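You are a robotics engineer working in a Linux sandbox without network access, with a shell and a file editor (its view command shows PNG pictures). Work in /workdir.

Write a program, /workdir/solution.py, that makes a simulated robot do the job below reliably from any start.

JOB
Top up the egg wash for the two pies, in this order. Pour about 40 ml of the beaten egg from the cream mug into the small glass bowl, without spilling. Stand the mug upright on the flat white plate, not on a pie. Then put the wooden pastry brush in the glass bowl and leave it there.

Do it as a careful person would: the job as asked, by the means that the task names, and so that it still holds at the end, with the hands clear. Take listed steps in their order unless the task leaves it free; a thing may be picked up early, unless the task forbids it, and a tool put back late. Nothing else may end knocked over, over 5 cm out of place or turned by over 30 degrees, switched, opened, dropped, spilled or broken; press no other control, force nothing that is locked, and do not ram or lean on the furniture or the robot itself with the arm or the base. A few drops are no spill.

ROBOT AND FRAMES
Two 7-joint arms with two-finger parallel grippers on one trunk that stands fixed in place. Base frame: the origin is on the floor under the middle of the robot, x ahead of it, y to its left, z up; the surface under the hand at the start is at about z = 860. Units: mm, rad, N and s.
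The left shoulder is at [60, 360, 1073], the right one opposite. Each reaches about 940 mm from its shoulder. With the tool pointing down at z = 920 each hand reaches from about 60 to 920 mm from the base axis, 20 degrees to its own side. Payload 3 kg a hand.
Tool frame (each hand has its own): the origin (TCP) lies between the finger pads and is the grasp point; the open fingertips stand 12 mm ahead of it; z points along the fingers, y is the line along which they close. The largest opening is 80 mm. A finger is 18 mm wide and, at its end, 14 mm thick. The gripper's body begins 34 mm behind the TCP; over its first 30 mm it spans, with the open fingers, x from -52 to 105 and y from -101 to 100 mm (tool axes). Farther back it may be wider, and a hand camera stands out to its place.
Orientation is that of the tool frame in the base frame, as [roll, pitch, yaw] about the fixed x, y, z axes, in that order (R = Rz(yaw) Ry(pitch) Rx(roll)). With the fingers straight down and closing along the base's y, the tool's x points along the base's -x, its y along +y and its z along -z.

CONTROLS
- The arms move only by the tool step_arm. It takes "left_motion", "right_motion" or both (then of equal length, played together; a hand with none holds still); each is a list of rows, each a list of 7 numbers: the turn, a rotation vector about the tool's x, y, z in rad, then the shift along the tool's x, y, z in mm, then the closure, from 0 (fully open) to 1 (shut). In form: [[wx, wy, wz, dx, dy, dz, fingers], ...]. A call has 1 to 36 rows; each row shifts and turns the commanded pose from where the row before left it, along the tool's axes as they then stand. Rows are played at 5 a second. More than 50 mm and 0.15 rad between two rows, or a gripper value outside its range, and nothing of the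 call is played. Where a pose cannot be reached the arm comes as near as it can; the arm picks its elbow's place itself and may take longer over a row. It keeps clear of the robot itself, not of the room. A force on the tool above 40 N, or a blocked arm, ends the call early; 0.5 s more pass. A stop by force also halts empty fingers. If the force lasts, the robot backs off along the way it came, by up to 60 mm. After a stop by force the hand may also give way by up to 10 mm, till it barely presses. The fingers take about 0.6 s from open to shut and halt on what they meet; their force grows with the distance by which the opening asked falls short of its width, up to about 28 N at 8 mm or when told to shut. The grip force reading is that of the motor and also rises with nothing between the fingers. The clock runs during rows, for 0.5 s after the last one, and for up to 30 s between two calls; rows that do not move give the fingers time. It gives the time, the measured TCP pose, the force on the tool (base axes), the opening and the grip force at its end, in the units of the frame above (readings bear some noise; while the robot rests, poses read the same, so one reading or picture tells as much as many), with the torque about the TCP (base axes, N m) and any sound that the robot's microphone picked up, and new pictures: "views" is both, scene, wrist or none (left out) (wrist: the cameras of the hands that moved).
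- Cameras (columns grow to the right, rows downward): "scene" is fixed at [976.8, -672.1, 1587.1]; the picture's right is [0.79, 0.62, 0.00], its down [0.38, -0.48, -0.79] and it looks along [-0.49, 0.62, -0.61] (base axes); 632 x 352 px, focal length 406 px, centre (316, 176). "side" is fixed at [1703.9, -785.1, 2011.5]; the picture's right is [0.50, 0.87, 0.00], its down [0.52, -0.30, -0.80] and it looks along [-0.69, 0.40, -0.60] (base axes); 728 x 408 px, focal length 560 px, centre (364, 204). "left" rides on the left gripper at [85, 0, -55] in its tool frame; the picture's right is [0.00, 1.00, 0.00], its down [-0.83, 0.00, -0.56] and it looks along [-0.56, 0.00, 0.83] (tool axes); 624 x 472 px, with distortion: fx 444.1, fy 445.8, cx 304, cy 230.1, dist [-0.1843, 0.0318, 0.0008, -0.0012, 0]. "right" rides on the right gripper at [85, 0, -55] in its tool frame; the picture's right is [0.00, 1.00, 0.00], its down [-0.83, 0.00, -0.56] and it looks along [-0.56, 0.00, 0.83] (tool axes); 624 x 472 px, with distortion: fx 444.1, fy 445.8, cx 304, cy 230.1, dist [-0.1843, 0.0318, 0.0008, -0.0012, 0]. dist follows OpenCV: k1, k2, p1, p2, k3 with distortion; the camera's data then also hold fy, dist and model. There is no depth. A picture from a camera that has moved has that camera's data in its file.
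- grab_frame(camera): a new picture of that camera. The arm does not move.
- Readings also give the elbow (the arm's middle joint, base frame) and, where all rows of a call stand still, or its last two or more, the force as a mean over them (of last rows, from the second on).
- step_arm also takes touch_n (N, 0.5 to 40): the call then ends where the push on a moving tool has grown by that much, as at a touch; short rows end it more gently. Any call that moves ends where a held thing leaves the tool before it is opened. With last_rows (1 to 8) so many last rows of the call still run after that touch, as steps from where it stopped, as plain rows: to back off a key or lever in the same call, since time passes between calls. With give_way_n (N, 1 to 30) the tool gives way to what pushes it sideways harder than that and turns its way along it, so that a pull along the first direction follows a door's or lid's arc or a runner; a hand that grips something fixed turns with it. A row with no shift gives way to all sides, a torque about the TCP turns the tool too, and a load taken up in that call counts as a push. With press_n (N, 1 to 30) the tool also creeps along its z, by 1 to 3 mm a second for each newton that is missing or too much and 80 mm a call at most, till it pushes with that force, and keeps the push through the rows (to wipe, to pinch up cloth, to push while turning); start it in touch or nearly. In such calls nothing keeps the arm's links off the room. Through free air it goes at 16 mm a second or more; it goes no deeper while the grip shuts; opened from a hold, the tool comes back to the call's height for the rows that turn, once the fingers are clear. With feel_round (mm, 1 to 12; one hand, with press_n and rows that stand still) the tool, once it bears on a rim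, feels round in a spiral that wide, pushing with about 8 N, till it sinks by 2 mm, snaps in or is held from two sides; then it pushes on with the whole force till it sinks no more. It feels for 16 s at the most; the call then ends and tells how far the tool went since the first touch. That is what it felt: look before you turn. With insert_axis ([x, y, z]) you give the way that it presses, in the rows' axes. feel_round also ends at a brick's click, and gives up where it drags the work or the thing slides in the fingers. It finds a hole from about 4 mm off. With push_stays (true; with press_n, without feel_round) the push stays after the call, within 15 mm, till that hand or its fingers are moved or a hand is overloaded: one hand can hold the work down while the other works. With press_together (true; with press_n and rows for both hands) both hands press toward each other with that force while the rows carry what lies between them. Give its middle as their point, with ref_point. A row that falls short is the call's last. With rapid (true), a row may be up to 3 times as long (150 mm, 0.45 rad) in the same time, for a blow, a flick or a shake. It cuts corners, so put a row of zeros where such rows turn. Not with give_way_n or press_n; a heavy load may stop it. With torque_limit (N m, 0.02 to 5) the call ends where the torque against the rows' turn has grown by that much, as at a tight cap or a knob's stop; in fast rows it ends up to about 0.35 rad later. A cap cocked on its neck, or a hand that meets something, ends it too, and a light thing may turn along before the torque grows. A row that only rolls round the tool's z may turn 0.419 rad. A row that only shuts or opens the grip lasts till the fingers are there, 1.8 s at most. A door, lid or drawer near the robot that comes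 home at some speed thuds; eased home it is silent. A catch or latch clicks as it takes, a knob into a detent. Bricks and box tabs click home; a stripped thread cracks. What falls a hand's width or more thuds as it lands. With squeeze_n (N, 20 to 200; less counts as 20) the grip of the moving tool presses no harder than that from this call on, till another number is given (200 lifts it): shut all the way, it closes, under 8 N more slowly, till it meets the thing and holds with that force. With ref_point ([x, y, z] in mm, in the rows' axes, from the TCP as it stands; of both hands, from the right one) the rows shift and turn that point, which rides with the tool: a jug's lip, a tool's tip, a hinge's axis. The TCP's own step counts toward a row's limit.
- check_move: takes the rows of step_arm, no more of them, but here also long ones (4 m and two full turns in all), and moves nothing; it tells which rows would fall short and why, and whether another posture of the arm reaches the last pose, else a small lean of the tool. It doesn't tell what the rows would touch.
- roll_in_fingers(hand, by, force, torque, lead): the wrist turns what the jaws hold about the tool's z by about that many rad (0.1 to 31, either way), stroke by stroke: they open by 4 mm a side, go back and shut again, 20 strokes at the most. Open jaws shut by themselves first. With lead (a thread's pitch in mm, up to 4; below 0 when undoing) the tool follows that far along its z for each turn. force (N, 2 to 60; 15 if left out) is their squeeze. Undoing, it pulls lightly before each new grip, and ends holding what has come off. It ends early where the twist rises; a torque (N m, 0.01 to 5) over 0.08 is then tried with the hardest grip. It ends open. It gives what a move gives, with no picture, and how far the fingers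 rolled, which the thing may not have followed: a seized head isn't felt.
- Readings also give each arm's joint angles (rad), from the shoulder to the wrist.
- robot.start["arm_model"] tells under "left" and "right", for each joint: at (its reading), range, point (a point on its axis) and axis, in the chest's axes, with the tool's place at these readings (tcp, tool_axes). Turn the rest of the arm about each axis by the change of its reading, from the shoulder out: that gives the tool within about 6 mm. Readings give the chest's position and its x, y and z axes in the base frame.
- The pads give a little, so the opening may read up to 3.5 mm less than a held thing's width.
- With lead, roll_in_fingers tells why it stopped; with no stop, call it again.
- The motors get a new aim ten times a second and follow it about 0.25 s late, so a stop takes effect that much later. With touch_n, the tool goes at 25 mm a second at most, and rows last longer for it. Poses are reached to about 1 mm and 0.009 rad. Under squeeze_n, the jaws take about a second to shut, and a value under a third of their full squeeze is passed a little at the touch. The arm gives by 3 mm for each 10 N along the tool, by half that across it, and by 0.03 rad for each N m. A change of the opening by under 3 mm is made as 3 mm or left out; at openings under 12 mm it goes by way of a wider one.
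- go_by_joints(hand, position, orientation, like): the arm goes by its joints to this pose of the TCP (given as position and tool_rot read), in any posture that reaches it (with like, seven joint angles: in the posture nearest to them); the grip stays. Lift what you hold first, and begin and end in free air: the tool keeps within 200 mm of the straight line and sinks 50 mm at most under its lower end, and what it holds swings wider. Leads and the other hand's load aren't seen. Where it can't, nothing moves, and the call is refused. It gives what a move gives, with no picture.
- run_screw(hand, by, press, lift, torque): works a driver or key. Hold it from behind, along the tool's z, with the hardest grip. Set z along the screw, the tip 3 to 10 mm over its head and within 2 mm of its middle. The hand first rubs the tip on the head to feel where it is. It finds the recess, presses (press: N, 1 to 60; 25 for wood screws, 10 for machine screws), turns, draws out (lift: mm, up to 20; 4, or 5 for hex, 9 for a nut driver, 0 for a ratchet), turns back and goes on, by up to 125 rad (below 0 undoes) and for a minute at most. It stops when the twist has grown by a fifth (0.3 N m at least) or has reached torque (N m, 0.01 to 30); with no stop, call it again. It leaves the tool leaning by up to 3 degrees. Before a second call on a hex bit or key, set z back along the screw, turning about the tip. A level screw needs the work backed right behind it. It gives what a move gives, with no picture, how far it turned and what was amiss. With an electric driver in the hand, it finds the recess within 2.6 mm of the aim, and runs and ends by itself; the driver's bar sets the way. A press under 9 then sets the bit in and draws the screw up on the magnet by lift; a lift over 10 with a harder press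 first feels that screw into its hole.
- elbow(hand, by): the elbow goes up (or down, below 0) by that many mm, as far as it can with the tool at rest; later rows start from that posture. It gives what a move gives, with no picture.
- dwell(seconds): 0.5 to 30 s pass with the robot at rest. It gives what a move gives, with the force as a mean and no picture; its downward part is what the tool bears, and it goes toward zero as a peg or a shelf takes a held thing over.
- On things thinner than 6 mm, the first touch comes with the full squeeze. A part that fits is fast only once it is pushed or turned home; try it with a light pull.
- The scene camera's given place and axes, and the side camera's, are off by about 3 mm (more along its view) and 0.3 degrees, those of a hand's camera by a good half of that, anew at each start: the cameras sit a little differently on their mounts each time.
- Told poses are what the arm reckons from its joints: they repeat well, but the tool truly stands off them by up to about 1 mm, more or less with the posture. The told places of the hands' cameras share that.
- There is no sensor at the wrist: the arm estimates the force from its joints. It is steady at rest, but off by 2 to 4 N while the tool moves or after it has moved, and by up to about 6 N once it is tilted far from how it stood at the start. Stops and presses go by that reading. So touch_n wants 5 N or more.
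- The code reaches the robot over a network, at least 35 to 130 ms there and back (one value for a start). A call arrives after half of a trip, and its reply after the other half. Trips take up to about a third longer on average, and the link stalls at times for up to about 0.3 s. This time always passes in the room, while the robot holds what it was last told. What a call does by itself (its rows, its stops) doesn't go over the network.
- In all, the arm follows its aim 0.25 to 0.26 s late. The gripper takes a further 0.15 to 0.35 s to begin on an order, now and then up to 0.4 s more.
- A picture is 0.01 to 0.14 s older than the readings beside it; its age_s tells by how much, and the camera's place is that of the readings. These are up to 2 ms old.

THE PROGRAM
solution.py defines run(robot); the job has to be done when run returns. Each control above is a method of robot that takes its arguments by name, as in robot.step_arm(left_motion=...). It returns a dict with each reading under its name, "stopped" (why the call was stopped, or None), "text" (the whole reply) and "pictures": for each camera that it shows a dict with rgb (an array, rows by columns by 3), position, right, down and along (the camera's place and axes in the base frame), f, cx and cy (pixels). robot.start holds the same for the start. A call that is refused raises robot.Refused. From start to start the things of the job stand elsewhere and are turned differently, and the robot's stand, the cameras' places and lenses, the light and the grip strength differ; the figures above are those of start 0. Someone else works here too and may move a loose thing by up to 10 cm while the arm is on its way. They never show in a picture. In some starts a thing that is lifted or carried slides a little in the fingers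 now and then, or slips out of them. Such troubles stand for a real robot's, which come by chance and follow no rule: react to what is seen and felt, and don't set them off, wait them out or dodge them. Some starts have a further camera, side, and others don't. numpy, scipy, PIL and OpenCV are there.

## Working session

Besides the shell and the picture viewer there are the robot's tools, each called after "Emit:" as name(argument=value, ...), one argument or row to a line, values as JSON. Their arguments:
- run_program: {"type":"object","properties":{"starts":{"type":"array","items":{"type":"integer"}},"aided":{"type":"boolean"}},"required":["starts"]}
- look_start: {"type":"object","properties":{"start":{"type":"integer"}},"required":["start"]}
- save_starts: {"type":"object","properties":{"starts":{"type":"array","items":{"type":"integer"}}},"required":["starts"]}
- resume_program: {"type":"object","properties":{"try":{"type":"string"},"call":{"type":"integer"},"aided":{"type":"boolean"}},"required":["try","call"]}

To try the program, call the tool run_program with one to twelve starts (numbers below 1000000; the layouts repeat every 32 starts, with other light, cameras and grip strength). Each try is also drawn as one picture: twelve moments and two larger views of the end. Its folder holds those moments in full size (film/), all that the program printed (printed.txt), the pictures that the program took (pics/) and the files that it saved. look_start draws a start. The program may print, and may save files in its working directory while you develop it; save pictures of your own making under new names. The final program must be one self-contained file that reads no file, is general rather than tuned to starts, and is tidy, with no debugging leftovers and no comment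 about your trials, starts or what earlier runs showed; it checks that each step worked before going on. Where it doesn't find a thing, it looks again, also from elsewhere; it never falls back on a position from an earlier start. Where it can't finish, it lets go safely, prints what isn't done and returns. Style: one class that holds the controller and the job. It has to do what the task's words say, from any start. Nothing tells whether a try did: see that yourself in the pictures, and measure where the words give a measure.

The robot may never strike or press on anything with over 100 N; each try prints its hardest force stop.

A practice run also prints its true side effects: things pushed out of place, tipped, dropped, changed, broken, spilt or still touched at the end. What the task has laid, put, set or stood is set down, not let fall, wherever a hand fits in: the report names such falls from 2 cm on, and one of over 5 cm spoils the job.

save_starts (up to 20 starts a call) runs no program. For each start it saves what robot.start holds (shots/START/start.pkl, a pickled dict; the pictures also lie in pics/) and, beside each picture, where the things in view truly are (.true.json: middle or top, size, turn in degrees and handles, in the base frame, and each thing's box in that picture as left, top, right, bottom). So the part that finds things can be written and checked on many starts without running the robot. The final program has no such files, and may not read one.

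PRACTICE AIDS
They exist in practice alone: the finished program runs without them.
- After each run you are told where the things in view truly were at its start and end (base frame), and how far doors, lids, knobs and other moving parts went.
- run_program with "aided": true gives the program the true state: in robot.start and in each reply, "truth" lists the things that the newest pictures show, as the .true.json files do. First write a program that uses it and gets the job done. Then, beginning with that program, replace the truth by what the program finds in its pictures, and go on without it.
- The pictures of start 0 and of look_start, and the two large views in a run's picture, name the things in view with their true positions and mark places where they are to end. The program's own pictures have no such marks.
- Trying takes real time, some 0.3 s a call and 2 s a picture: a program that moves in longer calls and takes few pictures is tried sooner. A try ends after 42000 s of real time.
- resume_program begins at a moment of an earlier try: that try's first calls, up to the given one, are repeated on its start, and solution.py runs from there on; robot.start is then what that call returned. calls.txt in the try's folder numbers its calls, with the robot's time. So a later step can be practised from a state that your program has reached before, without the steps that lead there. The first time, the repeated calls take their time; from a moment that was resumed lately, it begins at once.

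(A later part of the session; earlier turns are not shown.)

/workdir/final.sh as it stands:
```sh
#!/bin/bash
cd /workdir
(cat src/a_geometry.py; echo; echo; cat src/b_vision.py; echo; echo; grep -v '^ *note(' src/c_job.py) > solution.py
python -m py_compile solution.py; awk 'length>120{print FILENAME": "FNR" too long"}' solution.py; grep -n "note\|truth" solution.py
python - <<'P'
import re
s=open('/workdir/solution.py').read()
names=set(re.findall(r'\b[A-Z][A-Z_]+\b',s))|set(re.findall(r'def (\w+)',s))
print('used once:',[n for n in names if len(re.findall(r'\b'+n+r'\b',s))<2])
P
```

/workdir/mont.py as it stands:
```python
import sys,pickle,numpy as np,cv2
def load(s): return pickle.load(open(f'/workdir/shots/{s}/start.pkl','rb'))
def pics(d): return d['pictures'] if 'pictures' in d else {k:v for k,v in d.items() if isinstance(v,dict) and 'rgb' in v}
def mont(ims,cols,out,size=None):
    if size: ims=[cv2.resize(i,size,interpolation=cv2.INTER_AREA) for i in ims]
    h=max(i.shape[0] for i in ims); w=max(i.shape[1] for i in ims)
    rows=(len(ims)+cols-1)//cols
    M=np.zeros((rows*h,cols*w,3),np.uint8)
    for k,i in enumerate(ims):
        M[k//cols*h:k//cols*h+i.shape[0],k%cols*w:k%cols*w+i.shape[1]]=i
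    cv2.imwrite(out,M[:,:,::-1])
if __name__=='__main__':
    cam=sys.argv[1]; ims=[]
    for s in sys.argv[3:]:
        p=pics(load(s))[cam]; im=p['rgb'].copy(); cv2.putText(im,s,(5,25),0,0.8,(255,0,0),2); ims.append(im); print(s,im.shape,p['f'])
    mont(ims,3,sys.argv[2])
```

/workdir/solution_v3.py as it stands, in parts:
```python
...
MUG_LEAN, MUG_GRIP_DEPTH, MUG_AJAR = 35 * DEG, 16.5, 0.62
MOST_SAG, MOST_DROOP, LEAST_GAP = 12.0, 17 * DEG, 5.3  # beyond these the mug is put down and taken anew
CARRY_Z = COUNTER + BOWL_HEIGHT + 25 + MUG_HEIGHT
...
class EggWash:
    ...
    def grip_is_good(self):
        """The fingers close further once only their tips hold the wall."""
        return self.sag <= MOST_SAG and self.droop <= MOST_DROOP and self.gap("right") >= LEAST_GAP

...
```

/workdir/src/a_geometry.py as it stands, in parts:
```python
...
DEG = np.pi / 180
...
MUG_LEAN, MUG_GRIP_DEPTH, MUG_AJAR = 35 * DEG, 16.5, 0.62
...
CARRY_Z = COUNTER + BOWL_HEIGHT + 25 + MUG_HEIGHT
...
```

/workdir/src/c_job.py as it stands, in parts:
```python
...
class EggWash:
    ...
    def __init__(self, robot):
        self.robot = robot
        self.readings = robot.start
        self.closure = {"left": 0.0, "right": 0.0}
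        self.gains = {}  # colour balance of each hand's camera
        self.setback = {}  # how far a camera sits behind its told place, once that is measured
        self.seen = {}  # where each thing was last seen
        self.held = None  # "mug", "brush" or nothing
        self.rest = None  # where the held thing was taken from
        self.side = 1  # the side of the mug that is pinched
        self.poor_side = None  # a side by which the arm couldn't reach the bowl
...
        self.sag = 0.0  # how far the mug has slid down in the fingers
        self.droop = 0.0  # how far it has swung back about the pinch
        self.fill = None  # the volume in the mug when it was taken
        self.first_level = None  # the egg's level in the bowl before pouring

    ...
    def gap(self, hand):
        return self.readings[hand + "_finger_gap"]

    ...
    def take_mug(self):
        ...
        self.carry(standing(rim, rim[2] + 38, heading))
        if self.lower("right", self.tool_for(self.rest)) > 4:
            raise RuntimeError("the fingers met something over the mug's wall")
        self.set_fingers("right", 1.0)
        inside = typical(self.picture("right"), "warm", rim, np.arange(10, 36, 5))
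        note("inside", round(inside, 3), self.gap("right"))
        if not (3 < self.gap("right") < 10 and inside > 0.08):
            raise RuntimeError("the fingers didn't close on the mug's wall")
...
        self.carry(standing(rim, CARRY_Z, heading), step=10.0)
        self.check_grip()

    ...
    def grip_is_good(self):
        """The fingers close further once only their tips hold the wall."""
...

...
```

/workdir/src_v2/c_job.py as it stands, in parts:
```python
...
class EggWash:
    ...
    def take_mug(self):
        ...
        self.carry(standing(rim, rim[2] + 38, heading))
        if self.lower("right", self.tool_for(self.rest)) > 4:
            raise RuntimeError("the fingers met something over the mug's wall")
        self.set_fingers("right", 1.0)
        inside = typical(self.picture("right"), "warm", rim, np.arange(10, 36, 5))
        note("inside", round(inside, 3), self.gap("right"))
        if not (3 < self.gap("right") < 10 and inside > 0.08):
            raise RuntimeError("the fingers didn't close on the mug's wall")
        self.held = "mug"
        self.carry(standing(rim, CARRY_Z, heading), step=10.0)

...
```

```bash
cd /workdir && python - <<'EOF'
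def edit(p,pairs):
    s=open(p).read()
    for a,b in pairs:
        assert s.count(a)==1,(a,s.count(a))
        s=s.replace(a,b)
    open(p,'w').write(s)
edit('src/a_geometry.py',[("MOST_SAG, MOST_DROOP, LEAST_GAP = 12.0, 17 * DEG, 5.3  # beyond these the mug is put down and taken anew","MOST_SAG, MOST_DROOP, MOST_CLOSING = 12.0, 17 * DEG, 0.9  # beyond these the mug is put down and taken anew")])
edit('src/c_job.py',[
("        self.sag = 0.0  #","        self.first_gap = None  # the fingers' opening when they took the mug\n        self.sag = 0.0  #"),
('''        self.held = "mug"
''','''        self.held, self.first_gap = "mug", self.gap("right")
'''),
('''        return self.sag <= MOST_SAG and self.droop <= MOST_DROOP and self.gap("right") >= LEAST_GAP''',
'''        closing = self.first_gap - self.gap("right")
        return self.sag <= MOST_SAG and self.droop <= MOST_DROOP and closing <= MOST_CLOSING'''),
])
EOF
./final.sh; diff solution_v3.py solution.py; sed -n '1,48p' solution.py; sed -n '/# Step 2/,$p' solution.py
```

```text
used once: ['INTER_LINEAR', '__init__', 'MORPH_CLOSE']
44c44
< MOST_SAG, MOST_DROOP, LEAST_GAP = 12.0, 17 * DEG, 5.3  # beyond these the mug is put down and taken anew
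---
> MOST_SAG, MOST_DROOP, MOST_CLOSING = 12.0, 17 * DEG, 0.9  # beyond these the mug is put down and taken anew
489a490
>         self.first_gap = None  # the fingers' opening when they took the mug
702c703
<         self.held = "mug"
---
>         self.held, self.first_gap = "mug", self.gap("right")
724c725,726
<         return self.sag <= MOST_SAG and self.droop <= MOST_DROOP and self.gap("right") >= LEAST_GAP
---
>         closing = self.first_gap - self.gap("right")
>         return self.sag <= MOST_SAG and self.droop <= MOST_DROOP and closing <= MOST_CLOSING
"""Top up the egg wash: pour 40 ml from the mug into the glass bowl, stand the mug on the plate
and leave the pastry brush in the bowl. Units: mm, rad, ml, N; positions in the base frame."""

import cv2
import numpy as np
from scipy.ndimage import gaussian_filter1d
from scipy.optimize import least_squares
from scipy.spatial.transform import Rotation

X, Y, Z = np.eye(3)
DEG = np.pi / 180
COUNTER = 860.0
POUR_ML = 40.0
RUN_ON_ML = 4.0  # still reaches the bowl while the mug tips back
RIPPLE = 1.2  # the surface looks this much higher while egg is falling into it

# Shapes of the things. Profiles give the inner radius by the height over the counter.
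MUG_HEIGHT, MUG_OUTER, MUG_WALL, MUG_FOOT = 95.0, 40.0, 38.3, 38.0
MUG_PROFILE = ([6.4, 16.0, 30.0, 95.0], [33.4, 33.8, 34.5, 36.4])
BOWL_HEIGHT, BOWL_RADIUS = 55.0, 57.0
BOWL_PROFILE = ([10.0, 21.0, 31.0, 37.0, 55.0], [34.5, 42.6, 48.5, 51.0, 55.0])
PLATE_HEIGHT, PLATE_RADIUS, PLATE_FLOOR = 20.0, 100.0, 6.5
BRUSH_LENGTH, BRUSH_AXIS = 188.0, 8.0

# The robot.
SHOULDER = {"left": np.array([60.0, 360.0, 1073.0]), "right": np.array([60.0, -360.0, 1073.0])}
TOOL_DOWN = np.diag([-1.0, 1.0, -1.0])
CAMERA_AT = np.array([85.0, 0.0, -55.0])
CAMERA_PITCH = 34.2 * DEG
PARK = {"left": np.array([350.0, 480.0, 1200.0]), "right": np.array([380.0, -420.0, 1220.0])}
FINGER_OUTLINES = ([(-1, 13), (16, 13), (-1, -12), (18, -12)], [(-1, -8), (18, -8), (0, -34), (48, -34)])

# Where to look for each thing: (target, distance, lean, heading) of the camera, and offsets round a lost thing.
NEAR_RIGHT = [((380, -230), 500, 0.05, 0.0), ((330, -330), 420, 0.1, 0.5), ((400, -60), 420, 0.1, 0.5),
              ((520, -250), 480, 0.25, -0.2)]
FAR_RIGHT = [((800, -80), 560, 0.45, 0.3), ((780, -280), 480, 0.5, 0.1), ((800, 80), 480, 0.6, 0.5)]
NEAR_LEFT = [((400, 110), 480, 0.05, 0.0), ((380, -20), 400, 0.15, -0.6), ((500, 130), 400, 0.15, -0.3),
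             ((340, 200), 400, 0.05, -0.3)]
SEARCH_VIEWS = {"mug": NEAR_RIGHT + FAR_RIGHT, "plate": FAR_RIGHT + NEAR_RIGHT, "bowl": NEAR_LEFT, "brush": NEAR_LEFT}
NEARBY = np.array([(0, 0), (-90, 0), (-40, -80), (-40, 80), (60, 0)], float)

# Grips. The mug is wider than the jaws, so they pinch its wall, leaning so that the camera looks straight down.
MUG_LEAN, MUG_GRIP_DEPTH, MUG_AJAR = 35 * DEG, 16.5, 0.62
MOST_SAG, MOST_DROOP, MOST_CLOSING = 12.0, 17 * DEG, 0.9  # beyond these the mug is put down and taken anew
CARRY_Z = COUNTER + BOWL_HEIGHT + 25 + MUG_HEIGHT
LOOKING_TILT = 15 * DEG
# The lip's height over the bowl's rim by the tilt, with room for a mug that hangs askew in the pinch.
LIP_HEIGHTS = (np.array([35, 45, 55, 65, 70, 75, 80, 88]) * DEG, [118, 95, 65, 43, 35, 29, 27, 31])
    # Step 2: the mug onto the plate

    def spot_on(self, plate):
        """The stance on the plate's flat middle, as near the centre as the arm reaches."""
        outward = wrap(bearing(plate - SHOULDER["right"]), 360 * DEG)
        for short in range(0, 41, 8):
            for swing in np.array([10, 0, 20, -10, -25]) * DEG:
                rest = standing(plate - short * ahead(outward), COUNTER + PLATE_FLOOR + MUG_HEIGHT,
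                                outward + self.side * swing)
                if self.can_carry(standing(rest, CARRY_Z, rest[3]), rest):
                    return rest
        raise RuntimeError("the plate is out of reach")

    def hover_over_plate(self, plate):
        rest = self.spot_on(plate)
        self.carry(standing(rest, CARRY_Z, rest[3]))

    def straighten_mug(self):
        stance = self.stance()
        stance[2] = max(stance[2], CARRY_Z + 10)
        self.carry(stance, standing(stance, CARRY_Z, stance[3]))

    def stand_mug(self):
        if not self.held:
            if apart(self.search("right", "plate"), self.search("right", "mug")) < 50:
                return
            self.take_mug()
        self.straighten_mug()
        self.home_in("right", "plate", self.hover_over_plate, 8.0)
        self.measure_sag(self.picture("right"))
        rest = self.spot_on(self.seen["plate"])
        self.set_mug_down(rest)
        self.carry(standing(rest[:3] - 20 * ahead(rest[3]), CARRY_Z + 20, rest[3]))
        view = self.look("right")
        rim, plate = find_mug(view, COUNTER + PLATE_FLOOR), find_plate(view)
        if rim is None or plate is None or apart(rim, plate) > 50:
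            raise RuntimeError("the mug isn't seen standing on the plate")

    # Step 3: the brush into the bowl

    def hover_over_brush(self, brush):
        self.closure["left"] = BRUSH_AJAR
        self.move("left", brush_pose(brush[:3] + 110 * Z - 20 * ahead(brush[3]), brush[3]))

    def take_brush(self):
        self.search("left", "brush")
        self.home_in("left", "brush", self.hover_over_brush, 6.0)
        brush = self.seen["brush"]
        self.rest = brush_pose(brush[:3], brush[3])
        self.move("left", brush_pose(brush[:3] + 30 * Z, brush[3]))
        if self.lower("left", self.rest) > 6:
            raise RuntimeError("the hand met something over the brush")
        self.set_fingers("left", 1.0)
        if not 6 < self.gap("left") < 18:
            raise RuntimeError("the fingers didn't close on the brush's handle")
        self.held = "brush"
        self.rise("left", COUNTER + 90)

    def hover_over_bowl(self, pool):
        self.move("left", brush_pose(tip_in(pool) + 90 * Z + 60 * ahead(BRUSH_HEADING), BRUSH_HEADING, BRUSH_DIP), 25.0)

    def brush_is_in_bowl(self):
        """Views from above and from the side have to show the handle at the same bearing."""
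        bearings = []
        for lean in (0.0, 0.5):
            self.move("left", camera_pose(self.seen["bowl"], 300, lean, -0.2))
            bearings.append(find_leaning_brush(self.look("left"), self.seen["bowl"]))
        return None not in bearings and abs(wrap(bearings[0] - bearings[1])) < 15 * DEG

    def place_brush(self):
        self.park("right")
        if "brush" in self.seen and self.brush_is_in_bowl():
            return
        self.search("left", "bowl")
        self.take_brush()
        self.home_in("left", "bowl", self.hover_over_bowl, 10.0)
        tip = tip_in(self.seen["bowl"])
        self.move("left", brush_pose(tip + 65 * Z - 20 * ahead(BRUSH_HEADING), BRUSH_HEADING, BRUSH_DIP), 20.0)
        short = self.lower("left", brush_pose(tip, BRUSH_HEADING, BRUSH_DIP))
        if short > 15:
            raise RuntimeError("the brush met something over the bowl")
        self.set_fingers("left", BRUSH_AJAR)
        self.held = None
        self.get_clear("left")
        if not self.brush_is_in_bowl():
            raise RuntimeError("the brush isn't seen lying in the bowl")

    # The job

    def let_go(self):
        """Put what is held back where it came from, and free the hands."""
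        if self.held == "mug":
            if apart(self.stance(), self.rest) > 30:
                self.straighten_mug()
                self.carry(standing(self.rest, CARRY_Z, self.rest[3]))
            self.set_mug_down(self.rest)
        elif self.held == "brush":
            self.rise("left", COUNTER + 160)
            self.move("left", (self.rest[0] + 90 * Z, self.rest[1]), 25.0)
            self.lower("left", self.rest)
        self.held, self.sag, self.droop = None, 0.0, 0.0
        for hand, ajar in (("right", MUG_AJAR), ("left", BRUSH_AJAR)):
            if self.closure[hand] == 1.0:
                self.set_fingers(hand, ajar)
            self.rise(hand, COUNTER + 140)

    def attempt(self, name, action, tries):
        """Repeat an action until it works. After a failure the hands let go first."""
        for _ in range(tries):
            try:
                action()
                return True
            except (RuntimeError, ValueError, self.robot.Refused) as trouble:
                print(f"Trouble with {name}: {trouble}.")
                if action != self.let_go:
                    self.attempt("letting go", self.let_go, 3)
                    if self.held:
                        break
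        return False

    def withdraw(self):
        self.park("right")
        self.park("left")

    def run(self):
        steps = [("pouring 40 ml of egg into the bowl", self.pour),
                 ("standing the mug on the plate", self.stand_mug),
                 ("putting the brush in the bowl", self.place_brush)]
        while steps and self.attempt(*steps[0], 8):
            steps.pop(0)
        if not self.held:
            self.attempt("withdrawing the hands", self.withdraw, 2)
        print("Not done: " + "; ".join(name for name, _ in steps) + "." if steps else "All done.")


def run(robot):
    EggWash(robot).run()
```

Emit:
run_program(
  starts=[20000,21026,22051,23077,24102,25127,26154,27179,28206,29231,30259,31285],
)

```text
start 20000: the program ran to its end; ended at 298 s after 284 calls; force stops 0; side effects: mug broken; spilled 99 ml or g; mug was dropped, not set down; something was spilt; picture: runs/033_start20000/film.png
truly, at the start (base frame, mm): mug middle [371.0, -252.0, 907.0], turned 63.0 degrees; glass bowl middle [471.0, 117.0, 887.0], turned 90.0 degrees; side plate middle [848.0, 4.0, 870.0], turned -174.0 degrees; pastry brush middle [371.0, 1.0, 869.0], turned -87.0 degrees; fork middle [491.0, 209.0, 866.0], turned -38.0 degrees; meat pie middle [547.0, -292.0, 881.0], turned 90.0 degrees; rolling pin middle [659.0, 230.0, 881.0], turned -15.0 degrees; meat pie middle [548.0, -72.0, 881.0], turned 90.0 degrees; flour bag middle [627.0, -521.0, 946.0], turned 134.0 degrees
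truly, at the end (base frame, mm): mug middle [-8725.0, 36469.0, -59984.0], turned -8.0 degrees; glass bowl middle [471.0, 117.0, 887.0], turned 90.0 degrees; side plate middle [848.0, 4.0, 870.0], turned -174.0 degrees; pastry brush middle [371.0, 1.0, 869.0], turned -87.0 degrees; flour bag middle [627.0, -521.0, 946.0], turned 134.0 degrees; meat pie middle [547.0, -292.0, 881.0], turned 90.0 degrees; dough ball middle [588.0, -633.0, 884.0]
Trouble with pouring 40 ml of egg into the bowl: the mug slipped out of the fingers.
Trouble with pouring 40 ml of egg into the bowl: the mug is nowhere in sight.
Trouble with pouring 40 ml of egg into the bowl: the mug is nowhere in sight.
Trouble with pouring 40 ml of egg into the bowl: the mug is nowhere in sight.
Trouble with pouring 40 ml of egg into the bowl: the mug is nowhere in sight.
Trouble with pouring 40 ml of egg into the bowl: the mug is nowhere in sight.
Trouble with pouring 40 ml of egg into the bowl: the mug is nowhere in sight.
Trouble with pouring 40 ml of egg into the bowl: the mug is nowhere in sight.
Not done: pouring 40 ml of egg into the bowl; standing the mug on the plate; putting the brush in the bowl.

start 21026: the program ran to its end; ended at 296 s after 287 calls; force stops 0; side effects: mug tipped; spilled 87 ml or g; something was spilt; picture: runs/033_start21026/film.png
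truly, at the start (base frame, mm): mug middle [328.0, -210.0, 907.0], turned 152.0 degrees; glass bowl middle [421.0, 167.0, 887.0], turned 90.0 degrees; side plate middle [867.0, -157.0, 870.0], turned 179.0 degrees; pastry brush middle [321.0, 51.0, 869.0], turned -87.0 degrees; meat pie middle [497.0, -242.0, 881.0], turned 90.0 degrees; flour bag middle [577.0, -471.0, 946.0], turned 134.0 degrees; rolling pin middle [609.0, 280.0, 881.0], turned -15.0 degrees; meat pie middle [498.0, -22.0, 881.0], turned 90.0 degrees; fork middle [441.0, 259.0, 866.0], turned -38.0 degrees; frying pan middle [671.0, 595.0, 903.0], turned 70.0 degrees
truly, at the end (base frame, mm): mug middle [340.0, -298.0, 891.0], turned 139.0 degrees; glass bowl middle [421.0, 167.0, 887.0], turned 90.0 degrees; side plate middle [867.0, -157.0, 870.0], turned 179.0 degrees; pastry brush middle [321.0, 51.0, 869.0], turned -87.0 degrees; flour bag middle [577.0, -471.0, 946.0], turned 134.0 degrees; meat pie middle [501.0, -242.0, 881.0], turned 90.0 degrees; dough ball middle [538.0, -583.0, 884.0]; fork middle [441.0, 259.0, 866.0], turned -38.0 degrees; frying pan middle [671.0, 595.0, 903.0], turned 70.0 degrees
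Trouble with pouring 40 ml of egg into the bowl: the mug slipped out of the fingers.
Trouble with pouring 40 ml of egg into the bowl: the mug is nowhere in sight.
Trouble with pouring 40 ml of egg into the bowl: the mug is nowhere in sight.
Trouble with pouring 40 ml of egg into the bowl: the mug is nowhere in sight.
Trouble with pouring 40 ml of egg into the bowl: the mug is nowhere in sight.
Trouble with pouring 40 ml of egg into the bowl: the mug is nowhere in sight.
Trouble with pouring 40 ml of egg into the bowl: the mug is nowhere in sight.
Trouble with pouring 40 ml of egg into the bowl: the mug is nowhere in sight.
Not done: pouring 40 ml of egg into the bowl; standing the mug on the plate; putting the brush in the bowl.

start 22051: the program ran to its end; ended at 214 s after 185 calls; force stops 0; side effects: none; picture: runs/033_start22051/film.png
truly, at the start (base frame, mm): mug middle [278.0, -158.0, 907.0], turned -116.0 degrees; glass bowl middle [371.0, 167.0, 887.0], turned 90.0 degrees; side plate middle [720.0, 46.0, 870.0], turned 82.0 degrees; pastry brush middle [271.0, 51.0, 869.0], turned -87.0 degrees; rolling pin middle [559.0, 280.0, 881.0], turned -15.0 degrees; meat pie middle [447.0, -242.0, 881.0], turned 90.0 degrees; flour bag middle [527.0, -471.0, 946.0], turned 134.0 degrees; fork middle [391.0, 259.0, 866.0], turned -38.0 degrees; meat pie middle [448.0, -22.0, 881.0], turned 90.0 degrees
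truly, at the end (base frame, mm): mug middle [716.0, 60.0, 914.0], turned 109.0 degrees; glass bowl middle [371.0, 167.0, 887.0], turned 90.0 degrees; side plate middle [720.0, 46.0, 870.0], turned 82.0 degrees; pastry brush middle [370.0, 215.0, 919.0], turned -89.0 degrees; flour bag middle [527.0, -471.0, 946.0], turned 134.0 degrees; meat pie middle [447.0, -242.0, 881.0], turned 90.0 degrees; dough ball middle [488.0, -583.0, 884.0]; fork middle [391.0, 259.0, 866.0], turned -38.0 degrees; frying pan middle [621.0, 595.0, 903.0], turned 70.0 degrees; rolling pin middle [559.0, 280.0, 881.0], turned -15.0 degrees; pastry trimmings middle [612.0, -556.0, 876.0]
Trouble with pouring 40 ml of egg into the bowl: the mug has slid too far in the fingers.
Trouble with pouring 40 ml of egg into the bowl: the mug slipped out of the fingers.
Trouble with pouring 40 ml of egg into the bowl: the mug is nowhere in sight.
Poured 37 ml.
All done.

start 23077: the program ran to its end; ended at 128 s after 108 calls; force stops 0; side effects: none; picture: runs/033_start23077/film.png
truly, at the start (base frame, mm): mug middle [369.0, -366.0, 907.0], turned 114.0 degrees; glass bowl middle [471.0, 67.0, 887.0], turned 90.0 degrees; side plate middle [858.0, -75.0, 870.0], turned -102.0 degrees; pastry brush middle [371.0, -49.0, 869.0], turned -87.0 degrees; fork middle [491.0, 159.0, 866.0], turned -38.0 degrees; meat pie middle [547.0, -342.0, 881.0], turned 90.0 degrees; rolling pin middle [659.0, 180.0, 881.0], turned -15.0 degrees; flour bag middle [627.0, -571.0, 946.0], turned 134.0 degrees; meat pie middle [548.0, -122.0, 881.0], turned 90.0 degrees
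truly, at the end (base frame, mm): mug middle [866.0, -85.0, 914.0], turned -66.0 degrees; glass bowl middle [471.0, 67.0, 887.0], turned 90.0 degrees; side plate middle [858.0, -75.0, 870.0], turned -102.0 degrees; pastry brush middle [471.0, 115.0, 919.0], turned -90.0 degrees; meat pie middle [547.0, -342.0, 881.0], turned 90.0 degrees; flour bag middle [627.0, -571.0, 946.0], turned 134.0 degrees
Poured 42 ml.
All done.

start 24102: the program ran to its end; ended at 122 s after 106 calls; force stops 0; side effects: none; picture: runs/033_start24102/film.png
truly, at the start (base frame, mm): mug middle [376.0, -175.0, 907.0], turned -161.0 degrees; glass bowl middle [471.0, 167.0, 887.0], turned 90.0 degrees; side plate middle [884.0, -57.0, 870.0], turned 37.0 degrees; pastry brush middle [371.0, 51.0, 869.0], turned -87.0 degrees; meat pie middle [547.0, -242.0, 881.0], turned 90.0 degrees; meat pie middle [548.0, -22.0, 881.0], turned 90.0 degrees; fork middle [491.0, 259.0, 866.0], turned -38.0 degrees; flour bag middle [627.0, -471.0, 946.0], turned 134.0 degrees; rolling pin middle [659.0, 280.0, 881.0], turned -15.0 degrees
truly, at the end (base frame, mm): mug middle [892.0, -70.0, 914.0], turned -57.0 degrees; glass bowl middle [471.0, 167.0, 887.0], turned 90.0 degrees; side plate middle [884.0, -57.0, 870.0], turned 37.0 degrees; pastry brush middle [472.0, 215.0, 919.0], turned -91.0 degrees; flour bag middle [627.0, -471.0, 946.0], turned 134.0 degrees; meat pie middle [547.0, -242.0, 881.0], turned 90.0 degrees; dough ball middle [588.0, -583.0, 884.0]; fork middle [491.0, 259.0, 866.0], turned -38.0 degrees
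Poured 38 ml.
All done.

start 25127: the program ran to its end; ended at 125 s after 105 calls; force stops 0; side effects: none; picture: runs/033_start25127/film.png
truly, at the start (base frame, mm): mug middle [374.0, -242.0, 907.0], turned -132.0 degrees; glass bowl middle [471.0, 67.0, 887.0], turned 90.0 degrees; side plate middle [813.0, -168.0, 870.0], turned 142.0 degrees; pastry brush middle [371.0, -49.0, 869.0], turned -87.0 degrees; meat pie middle [547.0, -342.0, 881.0], turned 90.0 degrees; rolling pin middle [659.0, 180.0, 881.0], turned -15.0 degrees; meat pie middle [548.0, -122.0, 881.0], turned 90.0 degrees; fork middle [491.0, 159.0, 866.0], turned -38.0 degrees; flour bag middle [627.0, -571.0, 946.0], turned 134.0 degrees
truly, at the end (base frame, mm): mug middle [822.0, -156.0, 914.0], turned 72.0 degrees; glass bowl middle [471.0, 67.0, 887.0], turned 90.0 degrees; side plate middle [813.0, -168.0, 870.0], turned 142.0 degrees; pastry brush middle [471.0, 116.0, 919.0], turned -89.0 degrees; meat pie middle [547.0, -342.0, 881.0], turned 90.0 degrees; flour bag middle [627.0, -571.0, 946.0], turned 134.0 degrees
Poured 35 ml.
All done.

start 26154: the program ran to its end; ended at 151 s after 131 calls; force stops 0; side effects: none; picture: runs/033_start26154/film.png
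truly, at the start (base frame, mm): mug middle [326.0, -170.0, 907.0], turned 151.0 degrees; glass bowl middle [421.0, 117.0, 887.0], turned 90.0 degrees; side plate middle [794.0, -24.0, 870.0], turned -93.0 degrees; pastry brush middle [321.0, 1.0, 869.0], turned -87.0 degrees; meat pie middle [497.0, -292.0, 881.0], turned 90.0 degrees; meat pie middle [498.0, -72.0, 881.0], turned 90.0 degrees; rolling pin middle [609.0, 230.0, 881.0], turned -15.0 degrees; flour bag middle [577.0, -521.0, 946.0], turned 134.0 degrees; fork middle [441.0, 209.0, 866.0], turned -38.0 degrees; frying pan middle [671.0, 545.0, 903.0], turned 70.0 degrees
truly, at the end (base frame, mm): mug middle [803.0, -37.0, 914.0], turned -62.0 degrees; glass bowl middle [421.0, 117.0, 887.0], turned 90.0 degrees; side plate middle [794.0, -24.0, 870.0], turned -93.0 degrees; pastry brush middle [420.0, 165.0, 919.0], turned -90.0 degrees; flour bag middle [577.0, -521.0, 946.0], turned 134.0 degrees; meat pie middle [497.0, -292.0, 881.0], turned 90.0 degrees; dough ball middle [538.0, -633.0, 884.0]; frying pan middle [671.0, 545.0, 903.0], turned 70.0 degrees; fork middle [441.0, 209.0, 866.0], turned -38.0 degrees
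Trouble with pouring 40 ml of egg into the bowl: the mug slipped out of the fingers.
Poured 39 ml.
All done.

start 27179: the program ran to its end; ended at 132 s after 118 calls; force stops 0; side effects: none; picture: runs/033_start27179/film.png
truly, at the start (base frame, mm): mug middle [379.0, -294.0, 907.0], turned -37.0 degrees; glass bowl middle [471.0, 117.0, 887.0], turned 90.0 degrees; side plate middle [792.0, -177.0, 870.0], turned -89.0 degrees; pastry brush middle [371.0, 1.0, 869.0], turned -87.0 degrees; meat pie middle [547.0, -292.0, 881.0], turned 90.0 degrees; fork middle [491.0, 209.0, 866.0], turned -38.0 degrees; rolling pin middle [659.0, 230.0, 881.0], turned -15.0 degrees; meat pie middle [548.0, -72.0, 881.0], turned 90.0 degrees; flour bag middle [627.0, -521.0, 946.0], turned 134.0 degrees
truly, at the end (base frame, mm): mug middle [787.0, -165.0, 914.0], turned 106.0 degrees; glass bowl middle [471.0, 117.0, 887.0], turned 90.0 degrees; side plate middle [792.0, -177.0, 870.0], turned -89.0 degrees; pastry brush middle [471.0, 165.0, 919.0], turned -89.0 degrees; flour bag middle [627.0, -521.0, 946.0], turned 134.0 degrees; meat pie middle [547.0, -292.0, 881.0], turned 90.0 degrees; dough ball middle [588.0, -633.0, 884.0]
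Poured 37 ml.
All done.

start 28206: the program ran to its end; ended at 127 s after 108 calls; force stops 0; side effects: none; picture: runs/033_start28206/film.png
truly, at the start (base frame, mm): mug middle [371.0, -286.0, 907.0], turned -6.0 degrees; glass bowl middle [471.0, 117.0, 887.0], turned 90.0 degrees; side plate middle [850.0, -63.0, 870.0], turned -31.0 degrees; pastry brush middle [371.0, 1.0, 869.0], turned -87.0 degrees; meat pie middle [547.0, -292.0, 881.0], turned 90.0 degrees; rolling pin middle [659.0, 230.0, 881.0], turned -15.0 degrees; meat pie middle [548.0, -72.0, 881.0], turned 90.0 degrees; flour bag middle [627.0, -521.0, 946.0], turned 134.0 degrees; fork middle [491.0, 209.0, 866.0], turned -38.0 degrees; frying pan middle [721.0, 545.0, 903.0], turned 70.0 degrees
truly, at the end (base frame, mm): mug middle [848.0, -50.0, 914.0], turned 108.0 degrees; glass bowl middle [471.0, 117.0, 887.0], turned 90.0 degrees; side plate middle [850.0, -63.0, 870.0], turned -31.0 degrees; pastry brush middle [472.0, 165.0, 919.0], turned -91.0 degrees; flour bag middle [627.0, -521.0, 946.0], turned 134.0 degrees; meat pie middle [547.0, -292.0, 881.0], turned 90.0 degrees; dough ball middle [588.0, -633.0, 884.0]
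Poured 39 ml.
All done.

start 29231: the program ran to its end; ended at 120 s after 114 calls; force stops 0; side effects: none; picture: runs/033_start29231/film.png
truly, at the start (base frame, mm): mug middle [333.0, -270.0, 907.0], turned 37.0 degrees; glass bowl middle [421.0, 117.0, 887.0], turned 90.0 degrees; side plate middle [754.0, -186.0, 870.0], turned 108.0 degrees; pastry brush middle [321.0, 1.0, 869.0], turned -87.0 degrees; meat pie middle [497.0, -292.0, 881.0], turned 90.0 degrees; flour bag middle [577.0, -521.0, 946.0], turned 134.0 degrees; rolling pin middle [609.0, 230.0, 881.0], turned -15.0 degrees; meat pie middle [498.0, -72.0, 881.0], turned 90.0 degrees; fork middle [441.0, 209.0, 866.0], turned -38.0 degrees
truly, at the end (base frame, mm): mug middle [747.0, -173.0, 914.0], turned 112.0 degrees; glass bowl middle [421.0, 117.0, 887.0], turned 90.0 degrees; side plate middle [754.0, -186.0, 870.0], turned 108.0 degrees; pastry brush middle [420.0, 166.0, 919.0], turned -90.0 degrees; flour bag middle [577.0, -521.0, 946.0], turned 134.0 degrees; meat pie middle [497.0, -292.0, 881.0], turned 90.0 degrees; dough ball middle [538.0, -633.0, 884.0]; frying pan middle [671.0, 545.0, 903.0], turned 70.0 degrees; fork middle [441.0, 209.0, 866.0], turned -38.0 degrees
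Poured 36 ml.
All done.

start 30259: the program ran to its end; ended at 118 s after 106 calls; force stops 0; side effects: none; picture: runs/033_start30259/film.png
truly, at the start (base frame, mm): mug middle [340.0, -198.0, 907.0], turned 115.0 degrees; glass bowl middle [421.0, 117.0, 887.0], turned 90.0 degrees; side plate middle [845.0, -67.0, 870.0], turned -82.0 degrees; pastry brush middle [321.0, 1.0, 869.0], turned -87.0 degrees; meat pie middle [497.0, -292.0, 881.0], turned 90.0 degrees; flour bag middle [577.0, -521.0, 946.0], turned 134.0 degrees; rolling pin middle [609.0, 230.0, 881.0], turned -15.0 degrees; fork middle [441.0, 209.0, 866.0], turned -38.0 degrees; meat pie middle [498.0, -72.0, 881.0], turned 90.0 degrees; pastry trimmings middle [662.0, -606.0, 876.0]; dough ball middle [538.0, -633.0, 884.0]
truly, at the end (base frame, mm): mug middle [855.0, -76.0, 914.0], turned -64.0 degrees; glass bowl middle [421.0, 117.0, 887.0], turned 90.0 degrees; side plate middle [845.0, -67.0, 870.0], turned -82.0 degrees; pastry brush middle [421.0, 165.0, 919.0], turned -89.0 degrees; flour bag middle [577.0, -521.0, 946.0], turned 134.0 degrees; meat pie middle [497.0, -292.0, 881.0], turned 90.0 degrees; dough ball middle [538.0, -633.0, 884.0]; frying pan middle [671.0, 545.0, 903.0], turned 70.0 degrees; fork middle [441.0, 209.0, 866.0], turned -38.0 degrees
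Poured 41 ml.
All done.

start 31285: the program ran to its end; ended at 119 s after 110 calls; force stops 0; side effects: none; picture: runs/033_start31285/film.png
truly, at the start (base frame, mm): mug middle [377.0, -361.0, 907.0], turned -6.0 degrees; glass bowl middle [471.0, 117.0, 887.0], turned 90.0 degrees; side plate middle [897.0, -171.0, 870.0], turned -47.0 degrees; pastry brush middle [371.0, 1.0, 869.0], turned -87.0 degrees; meat pie middle [547.0, -292.0, 881.0], turned 90.0 degrees; flour bag middle [627.0, -521.0, 946.0], turned 134.0 degrees; rolling pin middle [659.0, 230.0, 881.0], turned -15.0 degrees; fork middle [491.0, 209.0, 866.0], turned -38.0 degrees; meat pie middle [548.0, -72.0, 881.0], turned 90.0 degrees; dough ball middle [588.0, -633.0, 884.0]; pastry trimmings middle [712.0, -606.0, 876.0]
truly, at the end (base frame, mm): mug middle [897.0, -157.0, 914.0], turned 102.0 degrees; glass bowl middle [471.0, 117.0, 887.0], turned 90.0 degrees; side plate middle [897.0, -171.0, 870.0], turned -47.0 degrees; pastry brush middle [471.0, 166.0, 919.0], turned -90.0 degrees; flour bag middle [627.0, -521.0, 946.0], turned 134.0 degrees; meat pie middle [547.0, -292.0, 881.0], turned 90.0 degrees; dough ball middle [588.0, -633.0, 884.0]
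Poured 41 ml.
All done.
```

```bash
cd /workdir && cp solution.py solution_v4.py && for s in 20000 21026 22051 26154; do echo == $s; sed -n '17,34p' runs/033_start$s/calls.txt | tr '\n' ';'; echo; ls runs/033_start$s/pics/*.png | xargs -n1 basename | sed -n '5,14p' | tr '\n' ' '; echo; done
```

```text
== 20000
17 18.8 s grab_frame;18 20.0 s step_arm;19 22.1 s step_arm;20 23.7 s step_arm;21 23.8 s grab_frame;22 26.4 s step_arm;23 28.0 s step_arm;24 29.1 s step_arm;25 31.1 s step_arm;26 31.2 s check_move;27 34.9 s step_arm;28 35.0 s grab_frame;29 39.1 s step_arm;30 39.1 s check_move;31 39.2 s check_move;32 39.3 s check_move;33 42.9 s step_arm;34 43.0 s grab_frame;
004_left.png 009_right.png 013_right.png 015_right.png 016_right.png 019_right.png 024_right.png 033_left.png 040_right.png 043_right.png 
== 21026
17 19.1 s grab_frame;18 20.4 s step_arm;19 22.6 s step_arm;20 24.2 s step_arm;21 24.2 s grab_frame;22 26.4 s step_arm;23 26.5 s grab_frame;24 26.6 s check_move;25 27.1 s step_arm;26 28.7 s step_arm;27 29.9 s step_arm;28 33.3 s step_arm;29 33.3 s check_move;30 36.7 s step_arm;31 36.8 s grab_frame;32 40.5 s step_arm;33 40.6 s check_move;34 40.6 s check_move;
004_left.png 009_right.png 013_right.png 015_right.png 016_right.png 020_right.png 025_right.png 027_right.png 037_left.png 044_right.png 
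== 22051
17 19.1 s grab_frame;18 20.3 s step_arm;19 22.4 s step_arm;20 24.0 s step_arm;21 24.1 s grab_frame;22 26.2 s step_arm;23 26.3 s grab_frame;24 27.1 s step_arm;25 30.3 s step_arm;26 31.2 s step_arm;27 32.6 s step_arm;28 33.8 s step_arm;29 34.8 s step_arm;30 36.1 s step_arm;31 38.9 s step_arm;32 39.0 s check_move;33 41.5 s step_arm;34 41.6 s grab_frame;
004_left.png 009_right.png 013_right.png 015_right.png 016_right.png 019_right.png 024_right.png 027_right.png 040_left.png 046_right.png 
== 26154
17 18.5 s grab_frame;18 19.7 s step_arm;19 21.8 s step_arm;20 23.4 s step_arm;21 23.4 s grab_frame;22 25.3 s step_arm;23 26.9 s step_arm;24 28.2 s step_arm;25 31.5 s step_arm;26 31.6 s check_move;27 35.1 s step_arm;28 35.1 s grab_frame;29 39.0 s step_arm;30 39.0 s check_move;31 39.1 s check_move;32 39.1 s check_move;33 42.5 s step_arm;34 42.6 s grab_frame;
004_left.png 009_right.png 013_right.png 015_right.png 016_right.png 019_right.png 024_right.png 033_left.png 040_right.png 044_right.png 
```

View /workdir/runs/033_start20000/film.png

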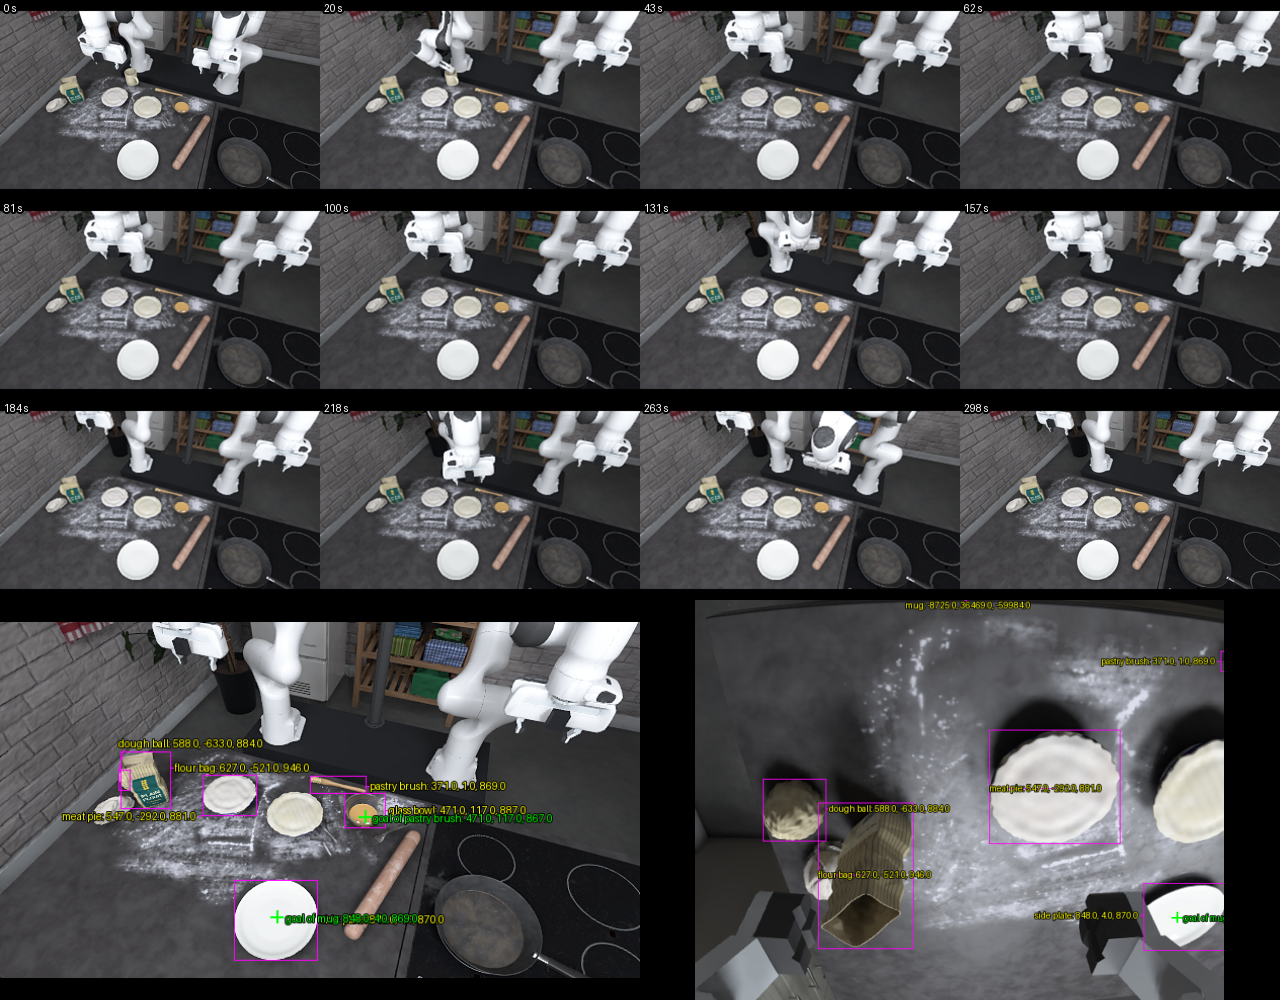

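View /workdir/runs/033_start21026/film.png

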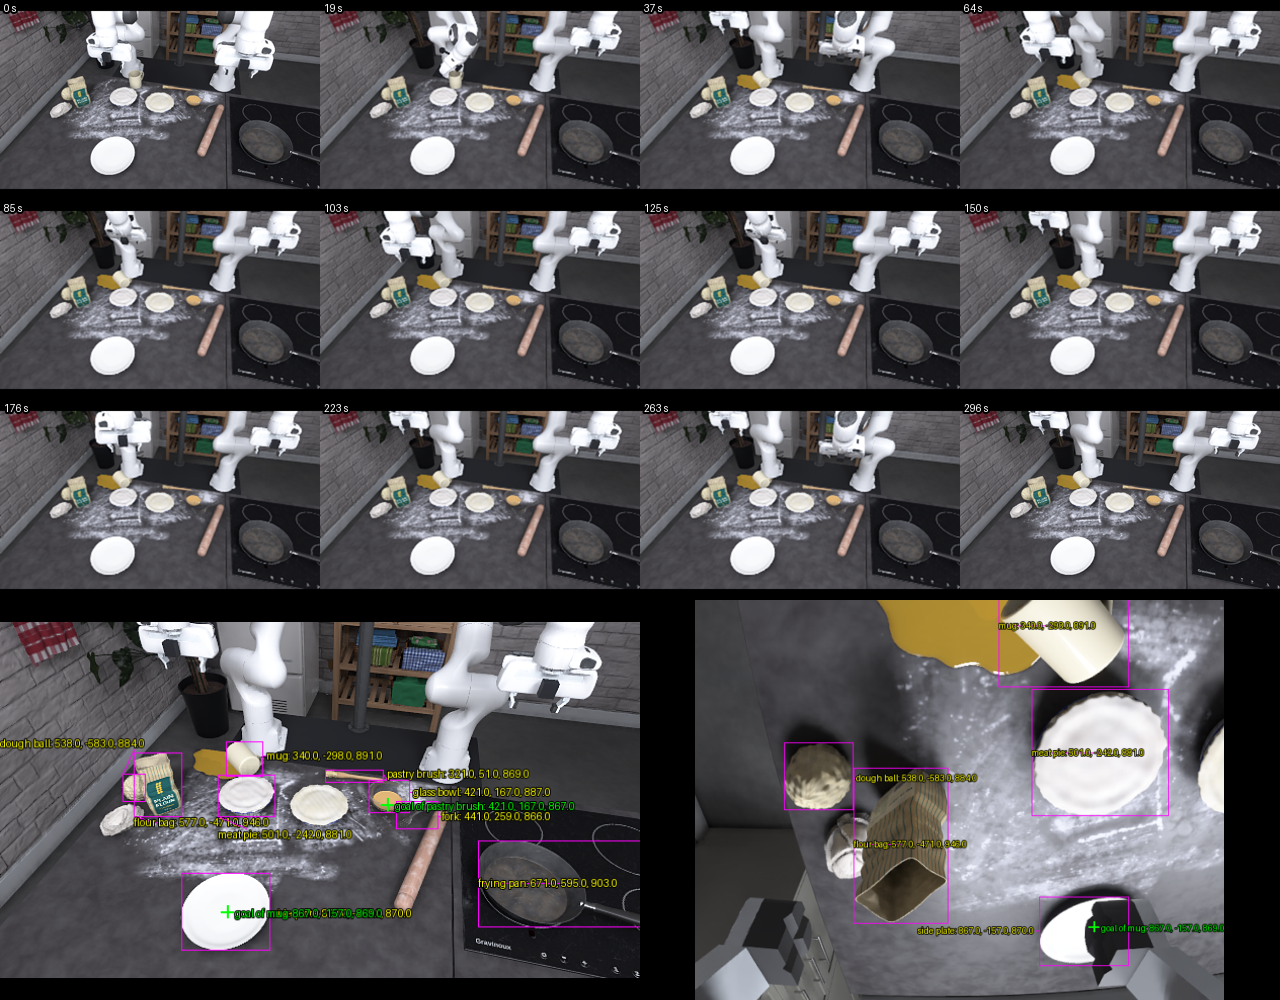

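```bash
cd /workdir && python - <<'EOF'
from mont import mont
import numpy as np,cv2,json
from PIL import Image
ims=[]
for f in ['033_start21026/pics/025_right','033_start21026/pics/027_right','033_start22051/pics/027_right']:
    im=np.array(Image.open('runs/'+f+'.png').convert('RGB')); cv2.putText(im,f[4:],(5,20),0,0.6,(255,0,0),2); ims.append(im)
mont(ims,3,'v/a.png',None)
EOF
python - <<'EOF'
import json,glob
for f in sorted(glob.glob('/workdir/shots/0/pics/*scene.true.json')):
    for t in json.load(open(f)):
        if t['name']=='mug': print(t)
EOF
```

```text
Traceback (most recent call last):
  File "<stdin>", line 4, in <module>
TypeError: string indices must be integers, not 'str'
```

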